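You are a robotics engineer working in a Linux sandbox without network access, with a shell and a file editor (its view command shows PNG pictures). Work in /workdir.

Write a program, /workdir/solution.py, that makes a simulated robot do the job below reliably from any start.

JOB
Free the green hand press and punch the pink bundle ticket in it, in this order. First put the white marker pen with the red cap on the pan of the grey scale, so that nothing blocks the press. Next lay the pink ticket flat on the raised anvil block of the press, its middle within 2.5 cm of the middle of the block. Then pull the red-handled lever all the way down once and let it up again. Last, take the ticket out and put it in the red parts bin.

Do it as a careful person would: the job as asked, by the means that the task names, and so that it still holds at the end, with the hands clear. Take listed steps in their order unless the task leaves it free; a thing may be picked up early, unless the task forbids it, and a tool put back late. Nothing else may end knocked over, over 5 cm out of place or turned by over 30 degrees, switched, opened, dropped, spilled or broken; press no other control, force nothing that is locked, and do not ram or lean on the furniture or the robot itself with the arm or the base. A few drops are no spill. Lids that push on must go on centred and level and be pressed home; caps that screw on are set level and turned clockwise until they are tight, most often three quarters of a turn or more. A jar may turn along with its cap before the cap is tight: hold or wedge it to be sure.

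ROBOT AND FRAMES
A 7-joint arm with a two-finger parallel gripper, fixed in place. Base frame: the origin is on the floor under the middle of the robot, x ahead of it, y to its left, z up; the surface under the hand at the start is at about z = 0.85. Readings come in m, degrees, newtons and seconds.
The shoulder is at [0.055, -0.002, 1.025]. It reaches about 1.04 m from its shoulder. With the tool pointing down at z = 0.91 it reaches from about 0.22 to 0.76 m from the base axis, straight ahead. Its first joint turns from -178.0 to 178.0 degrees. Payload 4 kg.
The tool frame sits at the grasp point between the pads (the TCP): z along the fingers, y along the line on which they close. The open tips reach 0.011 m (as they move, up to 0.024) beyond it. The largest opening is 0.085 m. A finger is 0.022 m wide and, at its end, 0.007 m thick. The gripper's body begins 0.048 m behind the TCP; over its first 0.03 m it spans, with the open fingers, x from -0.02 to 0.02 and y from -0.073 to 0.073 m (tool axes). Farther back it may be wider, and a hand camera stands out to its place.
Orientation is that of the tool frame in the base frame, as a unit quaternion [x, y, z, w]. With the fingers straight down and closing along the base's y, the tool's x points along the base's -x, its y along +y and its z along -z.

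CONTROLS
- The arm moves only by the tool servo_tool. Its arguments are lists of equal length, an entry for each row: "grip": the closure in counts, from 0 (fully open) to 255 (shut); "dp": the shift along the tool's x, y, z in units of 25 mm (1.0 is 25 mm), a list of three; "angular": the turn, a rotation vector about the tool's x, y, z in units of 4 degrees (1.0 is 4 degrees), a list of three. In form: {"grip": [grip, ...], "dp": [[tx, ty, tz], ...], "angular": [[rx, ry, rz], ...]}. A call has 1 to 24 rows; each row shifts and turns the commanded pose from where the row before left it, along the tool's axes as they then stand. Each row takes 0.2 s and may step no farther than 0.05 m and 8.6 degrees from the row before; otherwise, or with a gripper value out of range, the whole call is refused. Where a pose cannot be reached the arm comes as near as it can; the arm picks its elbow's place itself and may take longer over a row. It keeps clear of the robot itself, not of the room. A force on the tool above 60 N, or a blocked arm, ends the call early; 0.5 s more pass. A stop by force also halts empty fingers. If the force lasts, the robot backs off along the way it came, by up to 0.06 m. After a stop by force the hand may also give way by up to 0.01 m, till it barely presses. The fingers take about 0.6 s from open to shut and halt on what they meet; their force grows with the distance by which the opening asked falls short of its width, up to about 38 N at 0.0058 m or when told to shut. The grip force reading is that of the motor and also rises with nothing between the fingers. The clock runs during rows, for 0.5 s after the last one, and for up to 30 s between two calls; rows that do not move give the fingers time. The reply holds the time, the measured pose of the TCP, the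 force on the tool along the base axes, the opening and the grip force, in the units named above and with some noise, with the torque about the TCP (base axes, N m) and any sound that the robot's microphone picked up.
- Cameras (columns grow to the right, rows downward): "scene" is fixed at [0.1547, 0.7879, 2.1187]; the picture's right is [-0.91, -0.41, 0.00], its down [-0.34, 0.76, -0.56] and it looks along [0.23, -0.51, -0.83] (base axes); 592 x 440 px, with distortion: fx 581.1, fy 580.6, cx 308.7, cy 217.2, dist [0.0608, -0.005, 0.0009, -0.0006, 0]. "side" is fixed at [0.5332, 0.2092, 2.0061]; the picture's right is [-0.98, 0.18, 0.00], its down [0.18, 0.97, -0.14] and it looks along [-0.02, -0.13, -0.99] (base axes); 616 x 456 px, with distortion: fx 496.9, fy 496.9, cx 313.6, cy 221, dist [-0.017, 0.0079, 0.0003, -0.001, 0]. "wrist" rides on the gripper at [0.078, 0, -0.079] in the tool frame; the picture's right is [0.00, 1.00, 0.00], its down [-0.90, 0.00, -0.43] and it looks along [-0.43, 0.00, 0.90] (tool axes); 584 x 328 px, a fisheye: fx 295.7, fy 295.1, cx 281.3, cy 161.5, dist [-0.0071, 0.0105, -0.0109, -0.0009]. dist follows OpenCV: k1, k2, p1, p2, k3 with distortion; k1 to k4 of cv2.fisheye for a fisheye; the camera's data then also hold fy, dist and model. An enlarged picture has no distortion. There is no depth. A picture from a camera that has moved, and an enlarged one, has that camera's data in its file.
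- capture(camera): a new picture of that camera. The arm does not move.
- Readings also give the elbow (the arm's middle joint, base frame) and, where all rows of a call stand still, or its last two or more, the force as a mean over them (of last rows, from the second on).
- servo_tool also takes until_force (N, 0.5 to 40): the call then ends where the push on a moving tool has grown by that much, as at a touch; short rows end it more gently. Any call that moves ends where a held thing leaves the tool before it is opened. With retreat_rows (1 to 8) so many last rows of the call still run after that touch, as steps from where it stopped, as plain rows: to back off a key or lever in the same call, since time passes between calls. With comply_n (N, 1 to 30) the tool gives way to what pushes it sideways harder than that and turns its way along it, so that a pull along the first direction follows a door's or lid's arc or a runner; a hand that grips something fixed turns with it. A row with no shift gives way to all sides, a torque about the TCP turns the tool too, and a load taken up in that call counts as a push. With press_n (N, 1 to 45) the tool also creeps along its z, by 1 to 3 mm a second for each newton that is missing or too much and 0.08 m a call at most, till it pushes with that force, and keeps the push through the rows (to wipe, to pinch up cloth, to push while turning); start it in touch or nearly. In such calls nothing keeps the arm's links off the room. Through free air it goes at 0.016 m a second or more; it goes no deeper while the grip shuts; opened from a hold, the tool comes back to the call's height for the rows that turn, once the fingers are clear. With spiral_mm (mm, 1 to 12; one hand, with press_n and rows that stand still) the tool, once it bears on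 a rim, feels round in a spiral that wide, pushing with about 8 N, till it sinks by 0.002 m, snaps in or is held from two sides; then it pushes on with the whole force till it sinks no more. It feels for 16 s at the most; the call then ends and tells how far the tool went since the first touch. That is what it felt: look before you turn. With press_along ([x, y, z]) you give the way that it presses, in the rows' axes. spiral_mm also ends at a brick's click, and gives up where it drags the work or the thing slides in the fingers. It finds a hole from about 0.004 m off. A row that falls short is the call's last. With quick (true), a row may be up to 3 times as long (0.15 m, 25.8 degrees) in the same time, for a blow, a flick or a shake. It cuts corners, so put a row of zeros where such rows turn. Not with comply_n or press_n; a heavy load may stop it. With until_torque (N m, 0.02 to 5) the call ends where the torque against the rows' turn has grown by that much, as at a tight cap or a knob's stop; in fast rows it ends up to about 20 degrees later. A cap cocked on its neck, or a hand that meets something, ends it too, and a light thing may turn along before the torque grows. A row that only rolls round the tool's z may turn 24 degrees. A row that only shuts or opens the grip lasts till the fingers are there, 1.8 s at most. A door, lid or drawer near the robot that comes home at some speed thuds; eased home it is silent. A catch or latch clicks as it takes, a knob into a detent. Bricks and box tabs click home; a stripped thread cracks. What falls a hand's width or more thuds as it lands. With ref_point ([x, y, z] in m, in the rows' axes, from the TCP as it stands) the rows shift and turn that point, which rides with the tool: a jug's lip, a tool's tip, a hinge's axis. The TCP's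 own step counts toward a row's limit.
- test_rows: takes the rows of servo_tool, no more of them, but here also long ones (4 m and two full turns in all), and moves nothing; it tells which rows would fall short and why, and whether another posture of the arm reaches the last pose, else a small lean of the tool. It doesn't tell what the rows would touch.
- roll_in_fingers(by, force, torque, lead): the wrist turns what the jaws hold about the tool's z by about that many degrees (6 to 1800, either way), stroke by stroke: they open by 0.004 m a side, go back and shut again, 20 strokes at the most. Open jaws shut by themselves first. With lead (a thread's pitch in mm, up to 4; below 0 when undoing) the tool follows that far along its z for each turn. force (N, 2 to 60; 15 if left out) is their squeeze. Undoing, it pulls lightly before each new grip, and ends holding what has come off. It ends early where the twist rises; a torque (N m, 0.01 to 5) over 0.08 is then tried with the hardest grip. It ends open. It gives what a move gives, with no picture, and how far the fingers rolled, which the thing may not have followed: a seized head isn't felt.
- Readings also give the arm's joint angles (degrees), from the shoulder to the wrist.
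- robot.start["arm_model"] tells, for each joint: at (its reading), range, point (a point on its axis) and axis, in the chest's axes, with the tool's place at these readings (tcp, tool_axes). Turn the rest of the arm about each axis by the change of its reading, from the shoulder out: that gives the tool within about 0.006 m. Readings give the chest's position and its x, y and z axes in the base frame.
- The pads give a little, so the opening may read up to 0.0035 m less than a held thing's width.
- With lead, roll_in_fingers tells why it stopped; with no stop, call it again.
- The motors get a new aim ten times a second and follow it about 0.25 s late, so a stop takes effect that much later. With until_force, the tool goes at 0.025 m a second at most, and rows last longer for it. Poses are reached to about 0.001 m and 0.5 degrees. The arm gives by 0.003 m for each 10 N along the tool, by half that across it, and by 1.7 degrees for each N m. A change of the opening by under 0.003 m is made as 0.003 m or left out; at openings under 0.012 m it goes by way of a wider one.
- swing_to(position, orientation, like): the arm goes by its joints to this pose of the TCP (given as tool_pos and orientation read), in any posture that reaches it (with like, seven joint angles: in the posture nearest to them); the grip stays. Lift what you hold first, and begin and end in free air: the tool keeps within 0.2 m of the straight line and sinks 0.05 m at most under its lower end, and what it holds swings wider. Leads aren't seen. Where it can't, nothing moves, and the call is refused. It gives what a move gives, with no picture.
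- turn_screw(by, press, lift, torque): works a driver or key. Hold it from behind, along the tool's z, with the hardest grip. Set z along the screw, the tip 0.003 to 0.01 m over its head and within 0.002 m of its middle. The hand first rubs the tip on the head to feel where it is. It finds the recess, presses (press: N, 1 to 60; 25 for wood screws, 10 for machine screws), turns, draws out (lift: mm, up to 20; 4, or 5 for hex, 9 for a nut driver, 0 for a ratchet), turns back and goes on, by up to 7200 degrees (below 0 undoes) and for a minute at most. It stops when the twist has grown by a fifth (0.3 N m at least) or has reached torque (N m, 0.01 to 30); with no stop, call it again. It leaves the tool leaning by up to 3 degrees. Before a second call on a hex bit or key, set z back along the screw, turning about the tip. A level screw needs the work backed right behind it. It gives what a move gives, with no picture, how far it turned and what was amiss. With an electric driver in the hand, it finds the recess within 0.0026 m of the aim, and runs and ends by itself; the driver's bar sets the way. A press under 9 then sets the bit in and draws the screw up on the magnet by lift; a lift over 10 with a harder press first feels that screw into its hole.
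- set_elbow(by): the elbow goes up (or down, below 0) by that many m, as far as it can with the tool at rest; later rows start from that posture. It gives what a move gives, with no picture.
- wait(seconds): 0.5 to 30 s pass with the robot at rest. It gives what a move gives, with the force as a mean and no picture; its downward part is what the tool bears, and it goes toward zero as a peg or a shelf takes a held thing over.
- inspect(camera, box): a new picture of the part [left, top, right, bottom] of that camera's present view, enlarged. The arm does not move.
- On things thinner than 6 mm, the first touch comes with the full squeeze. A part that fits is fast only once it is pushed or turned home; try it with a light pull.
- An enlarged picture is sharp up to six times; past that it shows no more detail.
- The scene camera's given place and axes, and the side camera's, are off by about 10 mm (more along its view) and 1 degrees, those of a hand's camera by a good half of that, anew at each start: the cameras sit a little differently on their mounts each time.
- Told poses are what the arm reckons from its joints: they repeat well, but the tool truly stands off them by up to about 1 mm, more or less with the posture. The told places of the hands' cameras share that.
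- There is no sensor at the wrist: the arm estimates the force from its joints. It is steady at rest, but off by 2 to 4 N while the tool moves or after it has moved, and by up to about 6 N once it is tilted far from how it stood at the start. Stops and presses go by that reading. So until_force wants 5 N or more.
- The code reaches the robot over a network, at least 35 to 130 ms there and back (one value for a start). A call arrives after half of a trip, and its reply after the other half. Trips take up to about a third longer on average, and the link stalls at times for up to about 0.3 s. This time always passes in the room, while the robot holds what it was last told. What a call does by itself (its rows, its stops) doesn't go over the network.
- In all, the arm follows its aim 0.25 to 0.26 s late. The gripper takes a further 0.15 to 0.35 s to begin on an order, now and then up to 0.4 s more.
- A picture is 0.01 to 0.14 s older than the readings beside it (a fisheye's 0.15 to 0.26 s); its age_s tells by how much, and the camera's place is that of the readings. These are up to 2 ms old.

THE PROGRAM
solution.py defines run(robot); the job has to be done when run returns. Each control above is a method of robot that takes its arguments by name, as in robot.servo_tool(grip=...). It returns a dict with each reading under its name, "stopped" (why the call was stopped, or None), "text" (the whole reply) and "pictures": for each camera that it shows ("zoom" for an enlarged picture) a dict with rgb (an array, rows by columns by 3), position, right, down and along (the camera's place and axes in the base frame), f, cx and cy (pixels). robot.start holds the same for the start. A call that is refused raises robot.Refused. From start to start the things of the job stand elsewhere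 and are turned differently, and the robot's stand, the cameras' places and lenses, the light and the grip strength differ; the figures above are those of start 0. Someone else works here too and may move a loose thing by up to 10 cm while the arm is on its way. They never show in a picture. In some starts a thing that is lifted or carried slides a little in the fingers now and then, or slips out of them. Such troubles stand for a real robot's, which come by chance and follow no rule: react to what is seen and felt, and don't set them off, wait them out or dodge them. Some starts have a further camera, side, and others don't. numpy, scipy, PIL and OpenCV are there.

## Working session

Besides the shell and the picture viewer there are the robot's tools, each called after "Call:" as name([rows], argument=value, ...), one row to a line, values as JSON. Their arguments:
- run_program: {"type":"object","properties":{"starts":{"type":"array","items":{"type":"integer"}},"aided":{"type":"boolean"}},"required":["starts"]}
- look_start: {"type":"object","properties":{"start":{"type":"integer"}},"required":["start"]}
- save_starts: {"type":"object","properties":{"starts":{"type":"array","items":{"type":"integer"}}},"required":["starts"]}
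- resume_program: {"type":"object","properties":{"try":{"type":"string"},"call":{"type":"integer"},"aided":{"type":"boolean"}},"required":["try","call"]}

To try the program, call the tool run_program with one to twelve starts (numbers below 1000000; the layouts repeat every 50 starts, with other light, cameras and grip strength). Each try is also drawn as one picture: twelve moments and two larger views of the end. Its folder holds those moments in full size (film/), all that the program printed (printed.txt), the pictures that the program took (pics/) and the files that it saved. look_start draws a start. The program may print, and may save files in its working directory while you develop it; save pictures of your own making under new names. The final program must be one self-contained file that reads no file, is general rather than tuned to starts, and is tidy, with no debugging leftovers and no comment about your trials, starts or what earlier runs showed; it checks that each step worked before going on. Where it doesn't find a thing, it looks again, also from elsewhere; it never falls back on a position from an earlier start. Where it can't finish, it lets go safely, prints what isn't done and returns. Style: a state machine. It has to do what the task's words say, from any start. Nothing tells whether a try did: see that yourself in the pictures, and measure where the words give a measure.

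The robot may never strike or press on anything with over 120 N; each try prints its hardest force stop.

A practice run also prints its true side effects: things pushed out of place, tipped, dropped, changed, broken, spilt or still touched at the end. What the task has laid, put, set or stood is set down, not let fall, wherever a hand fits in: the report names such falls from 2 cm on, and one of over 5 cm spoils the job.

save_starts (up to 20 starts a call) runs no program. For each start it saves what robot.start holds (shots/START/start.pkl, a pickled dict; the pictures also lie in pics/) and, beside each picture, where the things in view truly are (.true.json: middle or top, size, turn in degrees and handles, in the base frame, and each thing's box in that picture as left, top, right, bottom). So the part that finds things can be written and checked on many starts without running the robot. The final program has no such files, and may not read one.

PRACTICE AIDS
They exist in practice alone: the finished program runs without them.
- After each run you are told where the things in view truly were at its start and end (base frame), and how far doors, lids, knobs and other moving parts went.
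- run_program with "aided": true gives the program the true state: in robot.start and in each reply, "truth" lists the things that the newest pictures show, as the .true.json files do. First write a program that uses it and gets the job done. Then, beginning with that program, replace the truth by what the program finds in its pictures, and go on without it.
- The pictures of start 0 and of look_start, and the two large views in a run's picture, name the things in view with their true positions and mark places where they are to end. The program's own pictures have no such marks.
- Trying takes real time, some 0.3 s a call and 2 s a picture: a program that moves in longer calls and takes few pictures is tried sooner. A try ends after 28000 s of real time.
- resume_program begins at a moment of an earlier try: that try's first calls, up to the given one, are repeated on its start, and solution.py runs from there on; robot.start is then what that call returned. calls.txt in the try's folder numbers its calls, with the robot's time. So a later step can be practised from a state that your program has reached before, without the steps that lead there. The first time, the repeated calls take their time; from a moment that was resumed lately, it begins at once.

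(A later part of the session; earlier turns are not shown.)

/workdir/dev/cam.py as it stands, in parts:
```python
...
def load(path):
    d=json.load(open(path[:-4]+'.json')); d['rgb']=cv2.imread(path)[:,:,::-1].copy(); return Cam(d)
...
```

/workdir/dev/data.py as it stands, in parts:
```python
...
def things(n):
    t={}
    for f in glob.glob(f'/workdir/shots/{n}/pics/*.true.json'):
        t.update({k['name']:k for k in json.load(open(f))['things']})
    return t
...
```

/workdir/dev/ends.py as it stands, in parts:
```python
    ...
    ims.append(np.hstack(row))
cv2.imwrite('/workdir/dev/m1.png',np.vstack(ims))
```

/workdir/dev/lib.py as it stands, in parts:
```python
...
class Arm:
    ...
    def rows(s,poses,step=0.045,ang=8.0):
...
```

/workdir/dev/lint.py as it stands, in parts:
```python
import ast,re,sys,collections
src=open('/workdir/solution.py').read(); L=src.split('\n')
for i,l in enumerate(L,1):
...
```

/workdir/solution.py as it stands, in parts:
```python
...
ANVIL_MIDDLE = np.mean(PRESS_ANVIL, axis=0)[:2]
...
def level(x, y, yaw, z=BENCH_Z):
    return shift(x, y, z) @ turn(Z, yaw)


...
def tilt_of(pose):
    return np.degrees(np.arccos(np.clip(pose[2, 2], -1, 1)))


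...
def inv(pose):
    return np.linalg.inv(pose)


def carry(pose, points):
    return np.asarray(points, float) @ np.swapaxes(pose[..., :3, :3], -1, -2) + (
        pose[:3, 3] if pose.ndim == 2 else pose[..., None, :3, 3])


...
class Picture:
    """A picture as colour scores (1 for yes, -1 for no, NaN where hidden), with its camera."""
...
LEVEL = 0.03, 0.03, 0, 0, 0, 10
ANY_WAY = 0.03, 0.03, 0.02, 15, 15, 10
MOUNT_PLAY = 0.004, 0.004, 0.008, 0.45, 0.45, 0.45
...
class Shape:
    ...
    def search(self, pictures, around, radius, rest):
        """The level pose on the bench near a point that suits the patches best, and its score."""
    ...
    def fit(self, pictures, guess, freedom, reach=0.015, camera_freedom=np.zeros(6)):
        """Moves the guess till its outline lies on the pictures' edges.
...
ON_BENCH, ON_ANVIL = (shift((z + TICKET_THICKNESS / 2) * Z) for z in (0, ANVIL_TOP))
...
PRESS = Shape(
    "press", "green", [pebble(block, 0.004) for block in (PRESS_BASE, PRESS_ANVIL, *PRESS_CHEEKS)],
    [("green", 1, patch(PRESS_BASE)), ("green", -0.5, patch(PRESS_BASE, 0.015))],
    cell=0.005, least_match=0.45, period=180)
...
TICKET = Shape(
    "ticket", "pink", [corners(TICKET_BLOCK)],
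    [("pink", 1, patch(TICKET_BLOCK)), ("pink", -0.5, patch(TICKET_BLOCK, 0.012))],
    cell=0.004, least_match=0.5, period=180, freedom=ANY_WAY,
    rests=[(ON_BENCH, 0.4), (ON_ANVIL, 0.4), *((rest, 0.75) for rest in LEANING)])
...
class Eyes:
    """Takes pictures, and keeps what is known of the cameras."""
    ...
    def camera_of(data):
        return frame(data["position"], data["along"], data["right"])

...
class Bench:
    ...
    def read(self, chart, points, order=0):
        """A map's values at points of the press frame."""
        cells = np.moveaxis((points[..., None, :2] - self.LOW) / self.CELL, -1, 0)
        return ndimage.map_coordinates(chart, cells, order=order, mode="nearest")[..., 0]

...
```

Call:
run_program(starts=[1001,1006,1012,1019,1023,1026,1031,1038,1041,1049])

```text
start 1001: the program ran to its end; ended at 408 s after 256 calls; force stops 1, the hardest at 60 N; side effects: none; picture: runs/047_start1001/film.png
truly, at the start (base frame, m): marker pen middle [0.523, 0.379, 0.907], turned 1.0 degrees; bench scale pan top [0.394, 0.02, 0.868], turned -90.0 degrees; bundle ticket middle [0.299, 0.308, 0.851], turned 90.0 degrees; snap press anvil top [0.541, 0.38, 0.89], turned -90.0 degrees; snap press lever middle [0.532, 0.38, 1.046], turned to -55.0 degrees (shut -55.0, open 0.0); packed bin middle [0.613, -0.03, 0.912], turned 90.0 degrees; bench scale middle [0.376, 0.02, 0.859], turned -90.0 degrees; bench scale tare button middle [0.29, -0.035, 0.869], slid to -0.0 (shut 0.0, open 0.002); zero key middle [0.562, 0.156, 0.897], slid to -0.0 (shut 0.0, open 0.005); sealer arm middle [0.556, -0.286, 0.985], turned to -16.0 degrees (shut -16.0, open 0.0); poly bag middle [0.349, -0.24, 0.85], its own corners [[0.276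, -0.19, 0.85], [0.276, -0.29, 0.851], [0.416, -0.29, 0.85], [0.416, -0.19, 0.85]], 100% lying open; leather tab middle [0.376, 0.22, 0.852], turned -90.0 degrees; count key middle [0.562, 0.199, 0.897], slid to -0.0 (shut 0.0, open 0.005); tally counter middle [0.556, 0.18, 0.871], turned -90.0 degrees; bag sealer middle [0.556, -0.32, 0.9], turned -90.0 degrees
truly, at the end (base frame, m): marker pen middle [0.391, 0.022, 0.877], turned -45.0 degrees; bench scale pan top [0.394, 0.02, 0.868], turned -90.0 degrees; bundle ticket middle [0.611, -0.031, 0.855], turned 166.0 degrees; snap press anvil top [0.541, 0.38, 0.89], turned -90.0 degrees; snap press lever middle [0.532, 0.38, 1.046], turned to -55.0 degrees (shut -55.0, open 0.0); packed bin middle [0.613, -0.03, 0.913], turned 90.0 degrees; bench scale middle [0.376, 0.02, 0.859], turned -90.0 degrees; bench scale tare button middle [0.29, -0.035, 0.869], slid to -0.0 (shut 0.0, open 0.002); zero key middle [0.562, 0.156, 0.897], slid to -0.0 (shut 0.0, open 0.005); leather tab middle [0.376, 0.22, 0.852], turned -90.0 degrees; count key middle [0.562, 0.199, 0.897], slid to -0.0 (shut 0.0, open 0.005); tally counter middle [0.556, 0.18, 0.871], turned -90.0 degrees; poly bag middle [0.349, -0.24, 0.85], its own corners [[0.276, -0.19, 0.85], [0.276, -0.29, 0.851], [0.416, -0.29, 0.85], [0.416, -0.19, 0.85]], 100% lying open; sealer arm middle [0.556, -0.286, 0.985], turned to -16.0 degrees (shut -16.0, open 0.0)
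truly, parts that move: snap press lever turns from -55 (shut) to 0 (open) degrees: -55 at the start, -55 to -0 on the way, -55 at the end; bench scale tare button slides from 0 (shut) to 2 (open) mm: -0 at the start, -0 to -0 on the way, -0 at the end; zero key slides from 0 (shut) to 5 (open) mm: -0 at the start, -0 to -0 on the way, -0 at the end; sealer arm turns from -16 (shut) to 0 (open) degrees: -16 at the start, -16 to -16 on the way, -16 at the end; count key slides from 0 (shut) to 5 (open) mm: -0 at the start, -0 to -0 on the way, -0 at the end; second left drawer unit drawer slides from 0 (shut) to 475 (open) mm: 0 at the start, 0 to 0 on the way, 0 at the end
BIN_TICKET: what the hand held slipped out of the fingers
BIN_TICKET: what the hand held slipped out of the fingers

start 1006: the program ran to its end; ended at 276 s after 145 calls; force stops 0; side effects: none; picture: runs/047_start1006/film.png
truly, at the start (base frame, m): marker pen middle [0.523, 0.329, 0.907], turned 1.0 degrees; bench scale pan top [0.394, -0.03, 0.868], turned -90.0 degrees; bundle ticket middle [0.251, 0.171, 0.851], turned 90.0 degrees; snap press anvil top [0.541, 0.33, 0.89], turned -90.0 degrees; snap press lever middle [0.532, 0.33, 1.046], turned to -55.0 degrees (shut -55.0, open 0.0); packed bin middle [0.722, -0.183, 0.912], turned 161.0 degrees; bench scale middle [0.376, -0.03, 0.859], turned -90.0 degrees; bench scale tare button middle [0.29, -0.085, 0.869], slid to -0.0 (shut 0.0, open 0.002); zero key middle [0.562, 0.106, 0.897], slid to -0.0 (shut 0.0, open 0.005); leather tab middle [0.376, 0.17, 0.852], turned -90.0 degrees; count key middle [0.562, 0.149, 0.897], slid to -0.0 (shut 0.0, open 0.005); poly bag middle [0.349, -0.29, 0.85],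 its own corners [[0.276, -0.24, 0.85], [0.276, -0.34, 0.851], [0.416, -0.34, 0.85], [0.416, -0.24, 0.85]], 100% lying open; sealer arm middle [0.556, -0.336, 0.985], turned to -16.0 degrees (shut -16.0, open 0.0); tally counter middle [0.556, 0.13, 0.871], turned -90.0 degrees; top left drawer unit drawer middle [0.463, 0.099, 0.729], slid to 0.0 (shut 0.0, open 0.475); bag sealer middle [0.556, -0.37, 0.9], turned -90.0 degrees
truly, at the end (base frame, m): 
truly, parts that move: snap press lever turns from -55 (shut) to 0 (open) degrees: -55 at the start, -55 to -0 on the way, -55 at the end; bench scale tare button slides from 0 (shut) to 2 (open) mm: -0 at the start, -0 to -0 on the way, -0 at the end; zero key slides from 0 (shut) to 5 (open) mm: -0 at the start, -0 to -0 on the way, -0 at the end; count key slides from 0 (shut) to 5 (open) mm: -0 at the start, -0 to -0 on the way, -0 at the end; sealer arm turns from -16 (shut) to 0 (open) degrees: -16 at the start, -16 to -16 on the way, -16 at the end; top left drawer unit drawer slides from 0 (shut) to 475 (open) mm: 0 at the start, 0 to 0 on the way, 0 at the end; second left drawer unit drawer slides from 0 (shut) to 475 (open) mm: 0 at the start, 0 to 0 on the way, 0 at the end

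start 1012: the program ran to its end; ended at 307 s after 158 calls; force stops 0; side effects: none; picture: runs/047_start1012/film.png
truly, at the start (base frame, m): marker pen middle [0.573, 0.379, 0.907], turned 1.0 degrees; bench scale pan top [0.444, 0.02, 0.868], turned -90.0 degrees; bundle ticket middle [0.343, 0.218, 0.851], turned 90.0 degrees; snap press anvil top [0.591, 0.38, 0.89], turned -90.0 degrees; snap press lever middle [0.582, 0.38, 1.046], turned to -55.0 degrees (shut -55.0, open 0.0); packed bin middle [0.663, -0.03, 0.912], turned 90.0 degrees; bench scale tare button middle [0.34, -0.035, 0.869], slid to -0.0 (shut 0.0, open 0.002); bench scale middle [0.426, 0.02, 0.859], turned -90.0 degrees; poly bag middle [0.399, -0.24, 0.85], its own corners [[0.326, -0.19, 0.85], [0.326, -0.29, 0.851], [0.466, -0.29, 0.85], [0.466, -0.19, 0.85]], 100% lying open; sealer arm middle [0.606, -0.286, 0.985], turned to -16.0 degrees (shut -16.0, open 0.0); leather tab middle [0.426, 0.22, 0.852], turned -90.0 degrees; zero key middle [0.612, 0.156, 0.897], slid to -0.0 (shut 0.0, open 0.005); count key middle [0.612, 0.199, 0.897], slid to -0.0 (shut 0.0, open 0.005); tally counter middle [0.606, 0.18, 0.871], turned -90.0 degrees; poly bag middle [0.399, -0.365, 0.85], its own corners [[0.326, -0.315, 0.85], [0.326, -0.415, 0.851], [0.466, -0.415, 0.85], [0.466, -0.315, 0.85]], 100% lying open; bag sealer middle [0.606, -0.32, 0.9], turned -90.0 degrees
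truly, at the end (base frame, m): 
truly, parts that move: snap press lever turns from -55 (shut) to 0 (open) degrees: -55 at the start, -55 to 0 on the way, -55 at the end; bench scale tare button slides from 0 (shut) to 2 (open) mm: -0 at the start, -0 to -0 on the way, -0 at the end; sealer arm turns from -16 (shut) to 0 (open) degrees: -16 at the start, -16 to -16 on the way, -16 at the end; zero key slides from 0 (shut) to 5 (open) mm: -0 at the start, -0 to -0 on the way, -0 at the end; count key slides from 0 (shut) to 5 (open) mm: -0 at the start, -0 to -0 on the way, -0 at the end; top left drawer unit drawer slides from 0 (shut) to 475 (open) mm: 0 at the start, 0 to 0 on the way, 0 at the end; second left drawer unit drawer slides from 0 (shut) to 475 (open) mm: 0 at the start, 0 to 0 on the way, 0 at the end

start 1019: the program ran to its end; ended at 338 s after 198 calls; force stops 0; side effects: none; picture: runs/047_start1019/film.png
truly, at the start (base frame, m): marker pen middle [0.523, 0.479, 0.907], turned 1.0 degrees; bench scale pan top [0.394, 0.12, 0.868], turned -90.0 degrees; bundle ticket middle [0.431, 0.355, 0.851], turned 90.0 degrees; snap press anvil top [0.541, 0.48, 0.89], turned -90.0 degrees; snap press lever middle [0.532, 0.48, 1.046], turned to -55.0 degrees (shut -55.0, open 0.0); packed bin middle [0.736, -0.099, 0.912], turned -172.0 degrees; bench scale tare button middle [0.29, 0.065, 0.869], slid to -0.0 (shut 0.0, open 0.002); bench scale middle [0.376, 0.12, 0.859], turned -90.0 degrees; sealer arm middle [0.556, -0.186, 0.985], turned to -16.0 degrees (shut -16.0, open 0.0); poly bag middle [0.349, -0.14, 0.85], its own corners [[0.276, -0.09, 0.85], [0.276, -0.19, 0.851], [0.416, -0.19, 0.85], [0.416,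 -0.09, 0.85]], 100% lying open; bag sealer middle [0.556, -0.22, 0.9], turned -90.0 degrees; zero key middle [0.562, 0.256, 0.897], slid to -0.0 (shut 0.0, open 0.005); poly bag middle [0.349, -0.265, 0.85], its own corners [[0.276, -0.215, 0.85], [0.276, -0.315, 0.851], [0.416, -0.315, 0.85], [0.416, -0.215, 0.85]], 100% lying open; tally counter middle [0.556, 0.28, 0.871], turned -90.0 degrees; count key middle [0.562, 0.299, 0.897], slid to -0.0 (shut 0.0, open 0.005); leather tab middle [0.376, 0.32, 0.852], turned -90.0 degrees
truly, at the end (base frame, m): marker pen middle [0.39, 0.121, 0.877], turned -44.0 degrees; bench scale pan top [0.394, 0.12, 0.868], turned -90.0 degrees; bundle ticket middle [0.762, -0.094, 0.855], turned -80.0 degrees; snap press anvil top [0.541, 0.48, 0.89], turned -90.0 degrees; snap press lever middle [0.532, 0.48, 1.046], turned to -55.0 degrees (shut -55.0, open 0.0); packed bin middle [0.736, -0.099, 0.913], turned -172.0 degrees; bench scale middle [0.376, 0.12, 0.859], turned -90.0 degrees; bench scale tare button middle [0.29, 0.065, 0.869], slid to -0.0 (shut 0.0, open 0.002); zero key middle [0.562, 0.256, 0.897], slid to -0.0 (shut 0.0, open 0.005); sealer arm middle [0.556, -0.186, 0.985], turned to -16.0 degrees (shut -16.0, open 0.0); poly bag middle [0.349, -0.14, 0.85], its own corners [[0.276, -0.09, 0.85], [0.276, -0.19, 0.851], [0.416, -0.19, 0.85], [0.416, -0.09, 0.85]], 100% lying open; count key middle [0.562, 0.299, 0.897], slid to -0.0 (shut 0.0, open 0.005); tally counter middle [0.556, 0.28, 0.871], turned -90.0 degrees; leather tab middle [0.376, 0.32, 0.852], turned -90.0 degrees; bag sealer middle [0.556, -0.22, 0.9], turned -90.0 degrees; poly bag middle [0.349, -0.265, 0.85], its own corners [[0.276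, -0.215, 0.85], [0.276, -0.315, 0.851], [0.416, -0.315, 0.85], [0.416, -0.215, 0.85]], 100% lying open
truly, parts that move: snap press lever turns from -55 (shut) to 0 (open) degrees: -55 at the start, -55 to 0 on the way, -55 at the end; bench scale tare button slides from 0 (shut) to 2 (open) mm: -0 at the start, -0 to -0 on the way, -0 at the end; sealer arm turns from -16 (shut) to 0 (open) degrees: -16 at the start, -16 to -16 on the way, -16 at the end; zero key slides from 0 (shut) to 5 (open) mm: -0 at the start, -0 to -0 on the way, -0 at the end; count key slides from 0 (shut) to 5 (open) mm: -0 at the start, -0 to -0 on the way, -0 at the end; second left drawer unit drawer slides from 0 (shut) to 475 (open) mm: 0 at the start, 0 to 0 on the way, 0 at the end; third left drawer unit drawer slides from 0 (shut) to 475 (open) mm: -0 at the start, -0 to -0 on the way, -0 at the end

start 1023: the program ran to its end; ended at 259 s after 138 calls; force stops 0; side effects: none; picture: runs/047_start1023/film.png
truly, at the start (base frame, m): marker pen middle [0.429, -0.473, 0.907], turned -89.0 degrees; bench scale pan top [0.07, -0.344, 0.868], turned 180.0 degrees; bundle ticket middle [0.351, -0.256, 0.851], turned 0.0 degrees; snap press anvil top [0.43, -0.491, 0.89], turned 180.0 degrees; snap press lever middle [0.43, -0.482, 1.046], turned to -55.0 degrees (shut -55.0, open 0.0); packed bin middle [0.039, -0.55, 0.912], turned -94.0 degrees; leather tab middle [0.27, -0.326, 0.852], turned -180.0 degrees
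truly, at the end (base frame, m): marker pen middle [0.071, -0.343, 0.877], turned -135.0 degrees; bench scale pan top [0.07, -0.344, 0.868], turned 180.0 degrees; bundle ticket middle [0.036, -0.576, 0.855], turned 180.0 degrees; snap press anvil top [0.43, -0.491, 0.89], turned 180.0 degrees; snap press lever middle [0.43, -0.482, 1.046], turned to -55.0 degrees (shut -55.0, open 0.0); packed bin middle [0.039, -0.551, 0.913], turned -94.0 degrees; bench scale middle [0.07, -0.326, 0.859], turned 180.0 degrees; bench scale tare button middle [0.015, -0.24, 0.869], slid to -0.0 (shut 0.0, open 0.002); zero key middle [0.206, -0.512, 0.897], slid to -0.0 (shut 0.0, open 0.005); leather tab middle [0.27, -0.326, 0.852], turned -180.0 degrees; poly bag middle [-0.19, -0.299, 0.85], its own corners [[-0.14, -0.226, 0.85], [-0.24, -0.226, 0.851], [-0.24, -0.366, 0.85], [-0.14, -0.366, 0.85]], 100% lying open; count key middle [0.249, -0.512, 0.897], slid to -0.0 (shut 0.0, open 0.005); tally counter middle [0.23, -0.506, 0.871], turned 180.0 degrees; sealer arm middle [-0.236, -0.506, 0.985], turned to -16.0 degrees (shut -16.0, open 0.0); bag sealer middle [-0.27, -0.506, 0.9], turned 180.0 degrees; poly bag middle [-0.315, -0.299, 0.85], its own corners [[-0.265, -0.226, 0.85], [-0.365, -0.226, 0.851], [-0.365, -0.366, 0.85], [-0.265, -0.366, 0.85]], 100% lying open
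truly, parts that move: snap press lever turns from -55 (shut) to 0 (open) degrees: -55 at the start, -55 to 0 on the way, -55 at the end; count key slides from 0 (shut) to 5 (open) mm: -0 at the start, -0 to -0 on the way, -0 at the end; zero key slides from 0 (shut) to 5 (open) mm: -0 at the start, -0 to -0 on the way, -0 at the end; bench scale tare button slides from 0 (shut) to 2 (open) mm: -0 at the start, -0 to -0 on the way, -0 at the end; sealer arm turns from -16 (shut) to 0 (open) degrees: -16 at the start, -16 to -16 on the way, -16 at the end

start 1026: the program ran to its end; ended at 255 s after 139 calls; force stops 0; side effects: none; picture: runs/047_start1026/film.png
truly, at the start (base frame, m): marker pen middle [0.523, 0.379, 0.907], turned 1.0 degrees; bench scale pan top [0.394, 0.02, 0.868], turned -90.0 degrees; bundle ticket middle [0.35, 0.448, 0.851], turned 90.0 degrees; snap press anvil top [0.541, 0.38, 0.89], turned -90.0 degrees; snap press lever middle [0.532, 0.38, 1.046], turned to -55.0 degrees (shut -55.0, open 0.0); packed bin middle [0.732, -0.089, 0.912], turned 90.0 degrees; bench scale middle [0.376, 0.02, 0.859], turned -90.0 degrees; bench scale tare button middle [0.29, -0.035, 0.869], slid to -0.0 (shut 0.0, open 0.002); zero key middle [0.562, 0.156, 0.897], slid to -0.0 (shut 0.0, open 0.005); sealer arm middle [0.556, -0.286, 0.985], turned to -16.0 degrees (shut -16.0, open 0.0); poly bag middle [0.349, -0.24, 0.85], its own corners [[0.276, -0.19, 0.85], [0.276, -0.29, 0.851], [0.416, -0.29, 0.85], [0.416, -0.19, 0.85]], 100% lying open; leather tab middle [0.376, 0.22, 0.852], turned -90.0 degrees; count key middle [0.562, 0.199, 0.897], slid to -0.0 (shut 0.0, open 0.005); tally counter middle [0.556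, 0.18, 0.871], turned -90.0 degrees; bag sealer middle [0.556, -0.32, 0.9], turned -90.0 degrees; poly bag middle [0.349, -0.365, 0.85], its own corners [[0.276, -0.315, 0.85], [0.276, -0.415, 0.851], [0.416, -0.415, 0.85], [0.416, -0.315, 0.85]], 100% lying open
truly, at the end (base frame, m): marker pen middle [0.394, 0.02, 0.877], turned -134.0 degrees; bench scale pan top [0.394, 0.02, 0.868], turned -90.0 degrees; bundle ticket middle [0.727, -0.096, 0.855], turned -167.0 degrees; snap press anvil top [0.541, 0.38, 0.89], turned -90.0 degrees; snap press lever middle [0.532, 0.38, 1.046], turned to -55.0 degrees (shut -55.0, open 0.0); packed bin middle [0.732, -0.089, 0.913], turned 90.0 degrees; bench scale middle [0.376, 0.02, 0.859], turned -90.0 degrees; bench scale tare button middle [0.29, -0.035, 0.869], slid to -0.0 (shut 0.0, open 0.002); zero key middle [0.562, 0.156, 0.897], slid to -0.0 (shut 0.0, open 0.005); leather tab middle [0.376, 0.22, 0.852], turned -90.0 degrees; count key middle [0.562, 0.199, 0.897], slid to -0.0 (shut 0.0, open 0.005); tally counter middle [0.556, 0.18, 0.871], turned -90.0 degrees; poly bag middle [0.349, -0.24, 0.85], its own corners [[0.276, -0.19, 0.85], [0.276, -0.29, 0.851], [0.416, -0.29, 0.85], [0.416, -0.19, 0.85]], 100% lying open; sealer arm middle [0.556, -0.286, 0.985], turned to -16.0 degrees (shut -16.0, open 0.0)
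truly, parts that move: snap press lever turns from -55 (shut) to 0 (open) degrees: -55 at the start, -55 to 0 on the way, -55 at the end; bench scale tare button slides from 0 (shut) to 2 (open) mm: -0 at the start, -0 to -0 on the way, -0 at the end; zero key slides from 0 (shut) to 5 (open) mm: -0 at the start, -0 to -0 on the way, -0 at the end; sealer arm turns from -16 (shut) to 0 (open) degrees: -16 at the start, -16 to -16 on the way, -16 at the end; count key slides from 0 (shut) to 5 (open) mm: -0 at the start, -0 to -0 on the way, -0 at the end
BIN_TICKET: what the hand held slipped out of the fingers

start 1031: the program ran to its end; ended at 261 s after 139 calls; force stops 0; side effects: none; picture: runs/047_start1031/film.png
truly, at the start (base frame, m): marker pen middle [0.523, 0.379, 0.907], turned 1.0 degrees; bench scale pan top [0.394, 0.02, 0.868], turned -90.0 degrees; bundle ticket middle [0.389, 0.398, 0.851], turned 90.0 degrees; snap press anvil top [0.541, 0.38, 0.89], turned -90.0 degrees; snap press lever middle [0.532, 0.38, 1.046], turned to -55.0 degrees (shut -55.0, open 0.0); packed bin middle [0.613, -0.03, 0.912], turned 90.0 degrees; bench scale middle [0.376, 0.02, 0.859], turned -90.0 degrees; bench scale tare button middle [0.29, -0.035, 0.869], slid to -0.0 (shut 0.0, open 0.002); zero key middle [0.562, 0.156, 0.897], slid to -0.0 (shut 0.0, open 0.005); leather tab middle [0.376, 0.22, 0.852], turned -90.0 degrees; sealer arm middle [0.556, -0.286, 0.985], turned to -16.0 degrees (shut -16.0, open 0.0); poly bag middle [0.349, -0.24, 0.85], its own corners [[0.276, -0.19, 0.85], [0.276, -0.29, 0.851], [0.416, -0.29, 0.85], [0.416, -0.19, 0.85]], 100% lying open; count key middle [0.562, 0.199, 0.897], slid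 to -0.0 (shut 0.0, open 0.005); tally counter middle [0.556, 0.18, 0.871], turned -90.0 degrees; bag sealer middle [0.556, -0.32, 0.9], turned -90.0 degrees; top left drawer unit drawer middle [0.463, 0.149, 0.729], slid to 0.0 (shut 0.0, open 0.475)
truly, at the end (base frame, m): marker pen middle [0.391, 0.023, 0.877], turned -44.0 degrees; bench scale pan top [0.394, 0.02, 0.868], turned -90.0 degrees; bundle ticket middle [0.619, -0.001, 0.855], turned -180.0 degrees; snap press anvil top [0.541, 0.38, 0.89], turned -90.0 degrees; snap press lever middle [0.532, 0.38, 1.046], turned to -55.0 degrees (shut -55.0, open 0.0); packed bin middle [0.613, -0.03, 0.913], turned 90.0 degrees; bench scale middle [0.376, 0.02, 0.859], turned -90.0 degrees; bench scale tare button middle [0.29, -0.035, 0.869], slid to -0.0 (shut 0.0, open 0.002); zero key middle [0.562, 0.156, 0.897], slid to -0.0 (shut 0.0, open 0.005); leather tab middle [0.376, 0.22, 0.852], turned -90.0 degrees; count key middle [0.562, 0.199, 0.897], slid to -0.0 (shut 0.0, open 0.005); tally counter middle [0.556, 0.18, 0.871], turned -90.0 degrees; poly bag middle [0.349, -0.24, 0.85], its own corners [[0.276, -0.19, 0.85], [0.276, -0.29, 0.851], [0.416, -0.29, 0.85], [0.416, -0.19, 0.85]], 100% lying open; sealer arm middle [0.556, -0.286, 0.985], turned to -16.0 degrees (shut -16.0, open 0.0); top left drawer unit drawer middle [0.463, 0.149, 0.729], slid to 0.0 (shut 0.0, open 0.475)
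truly, parts that move: snap press lever turns from -55 (shut) to 0 (open) degrees: -55 at the start, -55 to 0 on the way, -55 at the end; bench scale tare button slides from 0 (shut) to 2 (open) mm: -0 at the start, -0 to -0 on the way, -0 at the end; zero key slides from 0 (shut) to 5 (open) mm: -0 at the start, -0 to -0 on the way, -0 at the end; sealer arm turns from -16 (shut) to 0 (open) degrees: -16 at the start, -16 to -16 on the way, -16 at the end; count key slides from 0 (shut) to 5 (open) mm: -0 at the start, -0 to -0 on the way, -0 at the end; top left drawer unit drawer slides from 0 (shut) to 475 (open) mm: 0 at the start, 0 to 0 on the way, 0 at the end; second left drawer unit drawer slides from 0 (shut) to 475 (open) mm: 0 at the start, 0 to 0 on the way, 0 at the end

start 1038: the program ran to its end; ended at 280 s after 147 calls; force stops 0; side effects: none; picture: runs/047_start1038/film.png
truly, at the start (base frame, m): marker pen middle [0.638, -0.173, 0.907], turned -44.0 degrees; bench scale pan top [0.293, -0.335, 0.868], turned -135.0 degrees; bundle ticket middle [0.439, 0.018, 0.851], turned 45.0 degrees; snap press anvil top [0.651, -0.185, 0.89], turned -135.0 degrees; snap press lever middle [0.645, -0.178, 1.046], turned to -55.0 degrees (shut -55.0, open 0.0); packed bin middle [0.367, -0.695, 0.912], turned 140.0 degrees; leather tab middle [0.421, -0.181, 0.852], turned -135.0 degrees; bench scale middle [0.28, -0.322, 0.859], turned -135.0 degrees; count key middle [0.538, -0.327, 0.897], slid to -0.0 (shut 0.0, open 0.005)
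truly, at the end (base frame, m): marker pen middle [0.296, -0.336, 0.877], turned -180.0 degrees; bench scale pan top [0.293, -0.335, 0.868], turned -135.0 degrees; bundle ticket middle [0.387, -0.717, 0.855], turned 49.0 degrees; snap press anvil top [0.651, -0.185, 0.89], turned -135.0 degrees; snap press lever middle [0.645, -0.178, 1.046], turned to -55.0 degrees (shut -55.0, open 0.0); packed bin middle [0.367, -0.695, 0.913], turned 140.0 degrees; bench scale middle [0.28, -0.322, 0.859], turned -135.0 degrees; bench scale tare button middle [0.18, -0.301, 0.869], slid to -0.0 (shut 0.0, open 0.002); zero key middle [0.508, -0.358, 0.897], slid to -0.0 (shut 0.0, open 0.005); leather tab middle [0.421, -0.181, 0.852], turned -135.0 degrees; count key middle [0.538, -0.327, 0.897], slid to -0.0 (shut 0.0, open 0.005); tally counter middle [0.52, -0.337, 0.871], turned -135.0 degrees; poly bag middle [0.077, -0.487, 0.85], its own corners [[0.061, -0.4, 0.85], [-0.01, -0.471, 0.851], [0.089, -0.57, 0.85], [0.16, -0.499, 0.85]], 100% lying open; sealer arm middle [0.191, -0.666, 0.985], turned to -16.0 degrees (shut -16.0, open 0.0)
truly, parts that move: snap press lever turns from -55 (shut) to 0 (open) degrees: -55 at the start, -55 to -0 on the way, -55 at the end; count key slides from 0 (shut) to 5 (open) mm: -0 at the start, -0 to -0 on the way, -0 at the end; zero key slides from 0 (shut) to 5 (open) mm: -0 at the start, -0 to -0 on the way, -0 at the end; bench scale tare button slides from 0 (shut) to 2 (open) mm: -0 at the start, -0 to -0 on the way, -0 at the end; sealer arm turns from -16 (shut) to 0 (open) degrees: -16 at the start, -16 to -16 on the way, -16 at the end; top left drawer unit drawer slides from 0 (shut) to 475 (open) mm: 0 at the start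, 0 to 0 on the way, 0 at the end; second left drawer unit drawer slides from 0 (shut) to 475 (open) mm: 0 at the start, 0 to 0 on the way, 0 at the end

start 1041: the program ran to its end; ended at 243 s after 126 calls; force stops 0; side effects: none; picture: runs/047_start1041/film.png
truly, at the start (base frame, m): marker pen middle [0.523, 0.429, 0.907], turned 1.0 degrees; bench scale pan top [0.394, 0.07, 0.868], turned -90.0 degrees; bundle ticket middle [0.312, 0.465, 0.851], turned 90.0 degrees; snap press anvil top [0.541, 0.43, 0.89], turned -90.0 degrees; snap press lever middle [0.532, 0.43, 1.046], turned to -55.0 degrees (shut -55.0, open 0.0); packed bin middle [0.613, 0.02, 0.912], turned 90.0 degrees; bench scale middle [0.376, 0.07, 0.859], turned -90.0 degrees; bench scale tare button middle [0.29, 0.015, 0.869], slid to -0.0 (shut 0.0, open 0.002); sealer arm middle [0.556, -0.236, 0.985], turned to -16.0 degrees (shut -16.0, open 0.0); poly bag middle [0.349, -0.19, 0.85], its own corners [[0.276, -0.14, 0.85], [0.276, -0.24, 0.851], [0.416, -0.24, 0.85], [0.416, -0.14, 0.85]], 100% lying open; zero key middle [0.562, 0.206, 0.897], slid to -0.0 (shut 0.0, open 0.005); leather tab middle [0.376, 0.27, 0.852], turned -90.0 degrees; count key middle [0.562, 0.249, 0.897], slid to -0.0 (shut 0.0, open 0.005); tally counter middle [0.556, 0.23, 0.871], turned -90.0 degrees; bag sealer middle [0.556, -0.27, 0.9], turned -90.0 degrees; poly bag middle [0.349, -0.315, 0.85], its own corners [[0.276, -0.265, 0.85], [0.276, -0.365, 0.851], [0.416, -0.365, 0.85], [0.416, -0.265, 0.85]], 100% lying open
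truly, at the end (base frame, m): marker pen middle [0.391, 0.074, 0.877], turned -44.0 degrees; bench scale pan top [0.394, 0.07, 0.868], turned -90.0 degrees; bundle ticket middle [0.609, 0.031, 0.855], turned 169.0 degrees; snap press anvil top [0.541, 0.43, 0.89], turned -90.0 degrees; snap press lever middle [0.532, 0.43, 1.046], turned to -55.0 degrees (shut -55.0, open 0.0); packed bin middle [0.613, 0.02, 0.913], turned 90.0 degrees; bench scale middle [0.376, 0.07, 0.859], turned -90.0 degrees; bench scale tare button middle [0.29, 0.015, 0.869], slid to -0.0 (shut 0.0, open 0.002); zero key middle [0.562, 0.206, 0.897], slid to -0.0 (shut 0.0, open 0.005); leather tab middle [0.376, 0.27, 0.852], turned -90.0 degrees; count key middle [0.562, 0.249, 0.897], slid to -0.0 (shut 0.0, open 0.005); tally counter middle [0.556, 0.23, 0.871], turned -90.0 degrees; poly bag middle [0.349, -0.19, 0.85], its own corners [[0.276, -0.14, 0.85], [0.276, -0.24, 0.851], [0.416, -0.24, 0.85], [0.416, -0.14, 0.85]], 100% lying open; sealer arm middle [0.556, -0.236, 0.985], turned to -16.0 degrees (shut -16.0, open 0.0)
truly, parts that move: snap press lever turns from -55 (shut) to 0 (open) degrees: -55 at the start, -55 to 0 on the way, -55 at the end; bench scale tare button slides from 0 (shut) to 2 (open) mm: -0 at the start, -0 to -0 on the way, -0 at the end; sealer arm turns from -16 (shut) to 0 (open) degrees: -16 at the start, -16 to -16 on the way, -16 at the end; zero key slides from 0 (shut) to 5 (open) mm: -0 at the start, -0 to -0 on the way, -0 at the end; count key slides from 0 (shut) to 5 (open) mm: -0 at the start, -0 to -0 on the way, -0 at the end
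BIN_TICKET: what the hand held slipped out of the fingers

start 1049: the program ran to its end; ended at 283 s after 147 calls; force stops 0; side effects: none; picture: runs/047_start1049/film.png
truly, at the start (base frame, m): marker pen middle [0.523, 0.479, 0.907], turned 1.0 degrees; bench scale pan top [0.394, 0.12, 0.868], turned -90.0 degrees; bundle ticket middle [0.332, 0.452, 0.851], turned 90.0 degrees; snap press anvil top [0.541, 0.48, 0.89], turned -90.0 degrees; snap press lever middle [0.532, 0.48, 1.046], turned to -55.0 degrees (shut -55.0, open 0.0); packed bin middle [0.731, -0.05, 0.912], turned -91.0 degrees; bench scale tare button middle [0.29, 0.065, 0.869], slid to -0.0 (shut 0.0, open 0.002); bench scale middle [0.376, 0.12, 0.859], turned -90.0 degrees; sealer arm middle [0.556, -0.186, 0.985], turned to -16.0 degrees (shut -16.0, open 0.0); poly bag middle [0.349, -0.14, 0.85], its own corners [[0.276, -0.09, 0.85], [0.276, -0.19, 0.851], [0.416, -0.19, 0.85], [0.416, -0.09, 0.85]], 100% lying open; zero key middle [0.562, 0.256, 0.897], slid to -0.0 (shut 0.0, open 0.005); bag sealer middle [0.556, -0.22, 0.9], turned -90.0 degrees; poly bag middle [0.349, -0.265, 0.85], its own corners [[0.276, -0.215, 0.85], [0.276, -0.315, 0.851], [0.416, -0.315, 0.85], [0.416, -0.215, 0.85]], 100% lying open; leather tab middle [0.376, 0.32, 0.852], turned -90.0 degrees; count key middle [0.562, 0.299, 0.897], slid to -0.0 (shut 0.0, open 0.005); tally counter middle [0.556, 0.28, 0.871], turned -90.0 degrees
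truly, at the end (base frame, m): 
truly, parts that move: snap press lever turns from -55 (shut) to 0 (open) degrees: -55 at the start, -55 to 0 on the way, -55 at the end; bench scale tare button slides from 0 (shut) to 2 (open) mm: -0 at the start, -0 to -0 on the way, -0 at the end; sealer arm turns from -16 (shut) to 0 (open) degrees: -16 at the start, -16 to -16 on the way, -16 at the end; zero key slides from 0 (shut) to 5 (open) mm: -0 at the start, -0 to -0 on the way, -0 at the end; count key slides from 0 (shut) to 5 (open) mm: -0 at the start, -0 to -0 on the way, -0 at the end; second left drawer unit drawer slides from 0 (shut) to 475 (open) mm: 0 at the start, 0 to 0 on the way, 0 at the end
```

```bash
cd /workdir && md5sum solution.py dev/final_v2.py && cat > dev/anvil.py <<'E'
"""offline: ticket's distance from the block's middle, in the pictures before and after the pull"""
import sys,glob,json,os
exec(open('/workdir/solution.py').read())
run_id=sys.argv[1]; rows=[]
for s in sys.argv[2:]:
    n=int(s)%50
    th={t['name']:t for f in glob.glob(f'/workdir/shots/{n}/pics/*.true.json') for t in json.load(open(f))['things']}
    a=th['snap press anvil']; press=level(*a['top'][:2],a['yaw']+90); casts=[]; out=[]; pics=[]
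    P=sorted(glob.glob(f'/workdir/runs/{run_id}_start{s}/pics/*_wrist.png'))
    for f in P:
        d=json.load(open(f[:-3]+'json')); d['rgb']=cv2.imread(f)[:,:,::-1]
        cam=Eyes.camera_of(d); p=Picture(d,cam,casts)
        loc=carry(inv(press),cam[:3,3])
        if not (0.2<np.linalg.norm(loc)<0.36 and loc[2]>0.2): continue
        spot,score=TICKET.search([p],press[:3,3],0.05,ON_ANVIL)
        if score<0.6: continue
        pf=PRESS.fit([p],press,(1e-5,1e-5,0,0,0,1e-3),0.01,MOUNT_PLAY); p.camera=cam@pf.correction
        ft=TICKET.fit([p],spot@ON_ANVIL,LEVEL); fr=TICKET.fit([p],spot@ON_ANVIL,ANY_WAY)
        l=inv(press)@ft.pose
        out.append('%s: %.0f mm off, tilt %.0f'%(f[-13:-10],1000*np.linalg.norm(l[:2,3]-ANVIL_MIDDLE),tilt_of(fr.pose))); pics.append(f)
    print(s,' | '.join(out),flush=True)
    ims=[]
    for f in (pics[0],P[-2],P[-1]):
        im=cv2.resize(cv2.imread(f),(292,164),interpolation=cv2.INTER_AREA); cv2.putText(im,f'{s}:{f[-13:-10]}',(5,16),0,0.5,(0,255,255),2); ims.append(im)
    rows.append(np.hstack(ims))
cv2.imwrite('/workdir/dev/m1.png',np.hstack([np.vstack(rows[:5]),np.vstack(rows[5:])]))
E
python3 dev/anvil.py 047 1001 1006 1012 1019 1023 1026 1031 1038 1041 1049; ls runs/047_start1001/pics | grep png | tr '\n' ' '; echo; awk '{printf "%s %s %s%s; ", $1,$2,substr($4,1,3),$5}' runs/047_start1001/calls.txt | cut -c1700-
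```

```text
a31b28895d12be1521161711326f367c  solution.py
a31b28895d12be1521161711326f367c  dev/final_v2.py
1001 107: 14 mm off, tilt 1 | 135: 13 mm off, tilt 1
1006 120: 14 mm off, tilt 2 | 145: 14 mm off, tilt 2
1012 135: 14 mm off, tilt 1 | 158: 14 mm off, tilt 1
1019 176: 15 mm off, tilt 1 | 201: 15 mm off, tilt 1
1023 109: 17 mm off, tilt 1 | 135: 17 mm off, tilt 1
1026 114: 16 mm off, tilt 0 | 136: 16 mm off, tilt 1
1031 115: 13 mm off, tilt 1 | 138: 13 mm off, tilt 1
1038 114: 14 mm off, tilt 1 | 141: 14 mm off, tilt 0
1041 102: 13 mm off, tilt 1 | 125: 13 mm off, tilt 1
1049 116: 14 mm off, tilt 1 | 142: 14 mm off, tilt 1
000_scene.png 000_side.png 000_wrist.png 002_scene.png 008_wrist.png 018_wrist.png 022_wrist.png 026_wrist.png 035_wrist.png 046_wrist.png 052_wrist.png 054_scene.png 058_wrist.png 060_wrist.png 065_wrist.png 071_wrist.png 076_wrist.png 082_wrist.png 087_wrist.png 107_wrist.png 135_wrist.png 139_wrist.png 153_wrist.png 155_wrist.png 166_wrist.png 169_wrist.png 174_wrist.png 178_wrist.png 181_wrist.png 183_wrist.png 186_wrist.png 190_wrist.png 195_wrist.png 200_wrist.png 205_wrist.png 209_wrist.png 215_wrist.png 219_wrist.png 224_wrist.png 228_wrist.png 234_wrist.png 238_wrist.png 243_wrist.png 247_wrist.png 253_wrist.png 257_wrist.png 262_wrist.png 269_wrist.png 285_wrist.png 293_wrist.png 296_wrist.png 
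8 ser; 126 225.8 cap; 127 228.7 ser; 128 231.9 swi; 129 233.1 ser; 130 236.8 ser; 131 241.6 ser; 132 243.1 ser; 133 244.9 ser; 134 247.2 swi; 135 247.3 cap; 136 249.9 swi; 137 252.0 swi; 138 252.1 cap; 139 253.7 ser; 140 254.8 ser; 141 256.8 ser; 142 256.8 cap; 143 258.4 ser; 144 259.5 ser; 145 261.2 ser; 146 261.3 cap; 147 263.1 ser; 148 265.1 ser; 149 265.2 cap; 150 267.1 ser; 151 267.1 cap; 152 269.9 swi; 153 270.0 cap; 154 271.5 ser; 155 272.7 ser; 156 274.6 ser; 157 274.6 cap; 158 279.3 ser; 159 280.2 ser; 160 281.0 ser; 161 281.8 ser; 162 281.8 cap; 163 283.1 ser; 164 284.3 ser; 165 286.3 ser; 166 286.4 cap; 167 289.8 ser; 168 290.7 ser; 169 291.4 ser; 170 292.2 ser; 171 292.3 cap; 172 293.3 ser; 173 294.5 ser; 174 296.4 ser; 175 296.4 cap; 176 299.3 ser; 177 300.2 ser; 178 301.1 ser; 179 301.8 ser; 180 301.9 cap; 181 302.9 ser; 182 304.1 ser; 183 305.9 ser; 184 306.0 cap; 185 309.3 ser; 186 310.1 ser; 187 310.9 ser; 188 311.6 ser; 189 311.7 cap; 190 312.9 ser; 191 314.1 ser; 192 315.9 ser; 193 315.9 cap; 194 319.5 ser; 195 320.3 ser; 196 321.1 ser; 197 321.8 ser; 198 321.9 cap; 199 323.1 ser; 200 324.2 ser; 201 326.1 ser; 202 326.2 cap; 203 329.0 ser; 204 329.9 ser; 205 330.7 ser; 206 331.5 ser; 207 331.5 cap; 208 332.4 ser; 209 333.5 ser; 210 335.5 ser; 211 335.5 cap; 212 338.4 ser; 213 339.2 ser; 214 340.0 ser; 215 340.7 ser; 216 340.8 cap; 217 341.6 ser; 218 342.8 ser; 219 344.6 ser; 220 344.7 cap; 221 347.5 ser; 222 348.5 ser; 223 349.2 ser; 224 350.0 ser; 225 350.1 cap; 226 351.5 ser; 227 354.4 swi; 228 357.1 swi; 229 360.2 swi; 230 363.4 swi; 231 363.5 cap; 232 365.1 ser; 233 367.0 ser; 234 371.4 ser; 235 372.4 ser; 236 373.7 ser; 237 376.9 swi; 238 379.1 swi; 239 381.8 swi; 240 384.9 swi; 241 386.4 swi; 242 389.6 ser; 243 390.3 ser; 244 391.1 ser; 245 391.2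 cap; 246 392.4 ser; 247 394.0 ser; 248 395.4 ser; 249 398.4 swi; 250 401.2 swi; 251 404.0 swi; 252 404.1 cap; 253 405.2 ser; 254 407.8 swi; 255 407.9 cap; 
```

View /workdir/dev/m1.png

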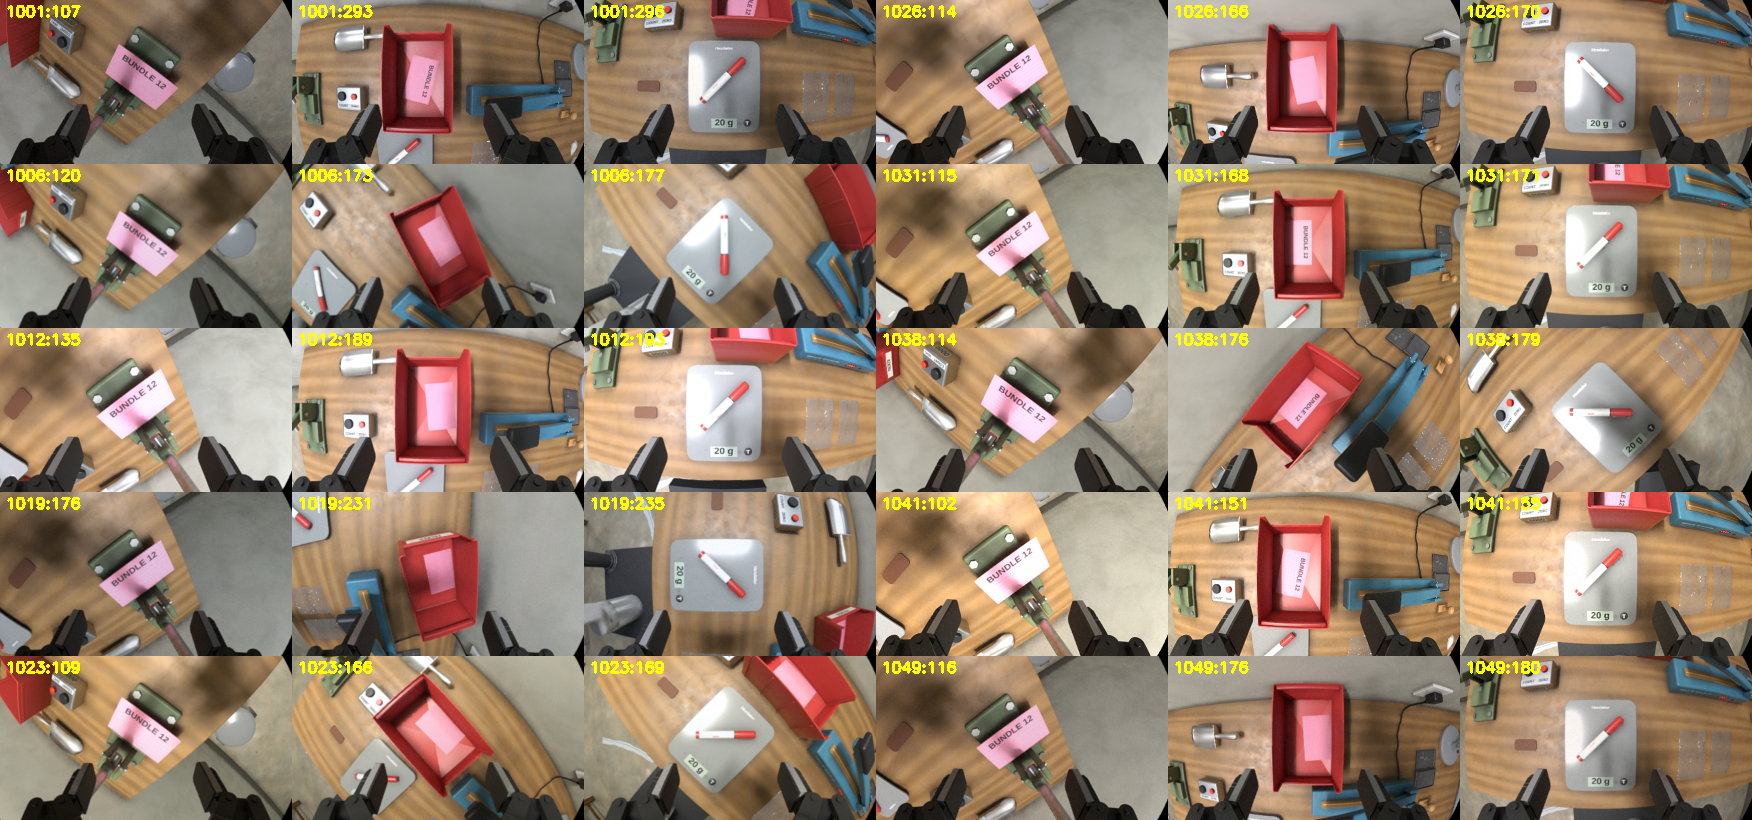

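View /workdir/runs/047_start1001/film.png

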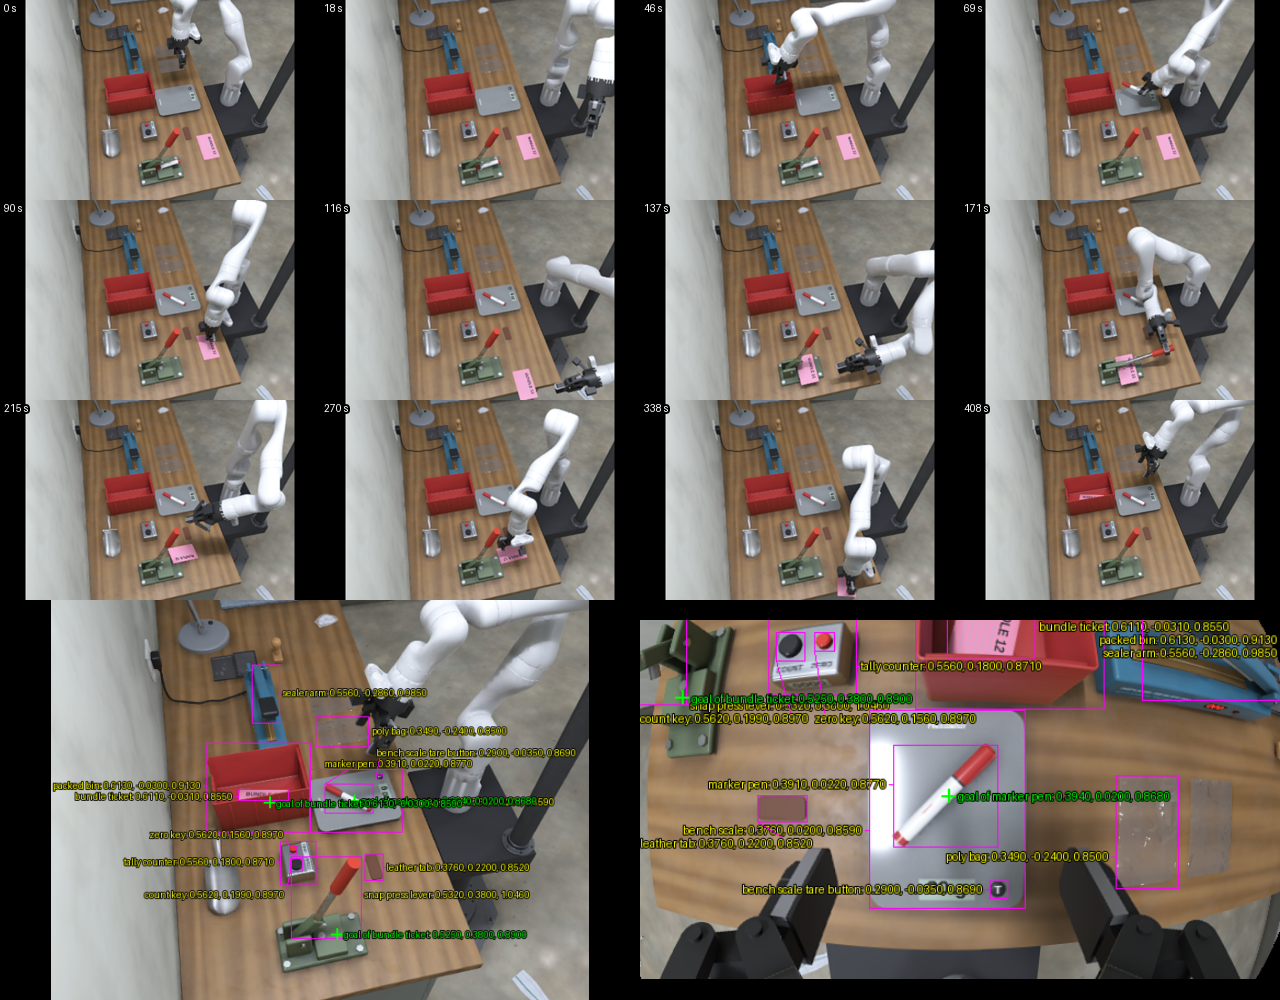

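```bash
cd /workdir && md5sum solution.py dev/final_v2.py && wc -l solution.py && python3 -m py_compile solution.py && echo compiled && grep -nE "truth|open\(|pickle|imwrite|\.save\(" solution.py; ls; ls -d */ ; ls runs 2>/dev/null | tail -5; ls tries 2>/dev/null | tail -15
```

```text
a31b28895d12be1521161711326f367c  solution.py
a31b28895d12be1521161711326f367c  dev/final_v2.py
1699 solution.py
compiled
__pycache__
dev
log.txt
pics
runs
shots
shots.txt
solution.py
src
src_w4
src_w5
src_w6
src_w7
src_w8
src_w9
start0
__pycache__/
dev/
pics/
runs/
shots/
src/
src_w4/
src_w5/
src_w6/
src_w7/
src_w8/
src_w9/
start0/
047_start1026
047_start1031
047_start1038
047_start1041
047_start1049
```

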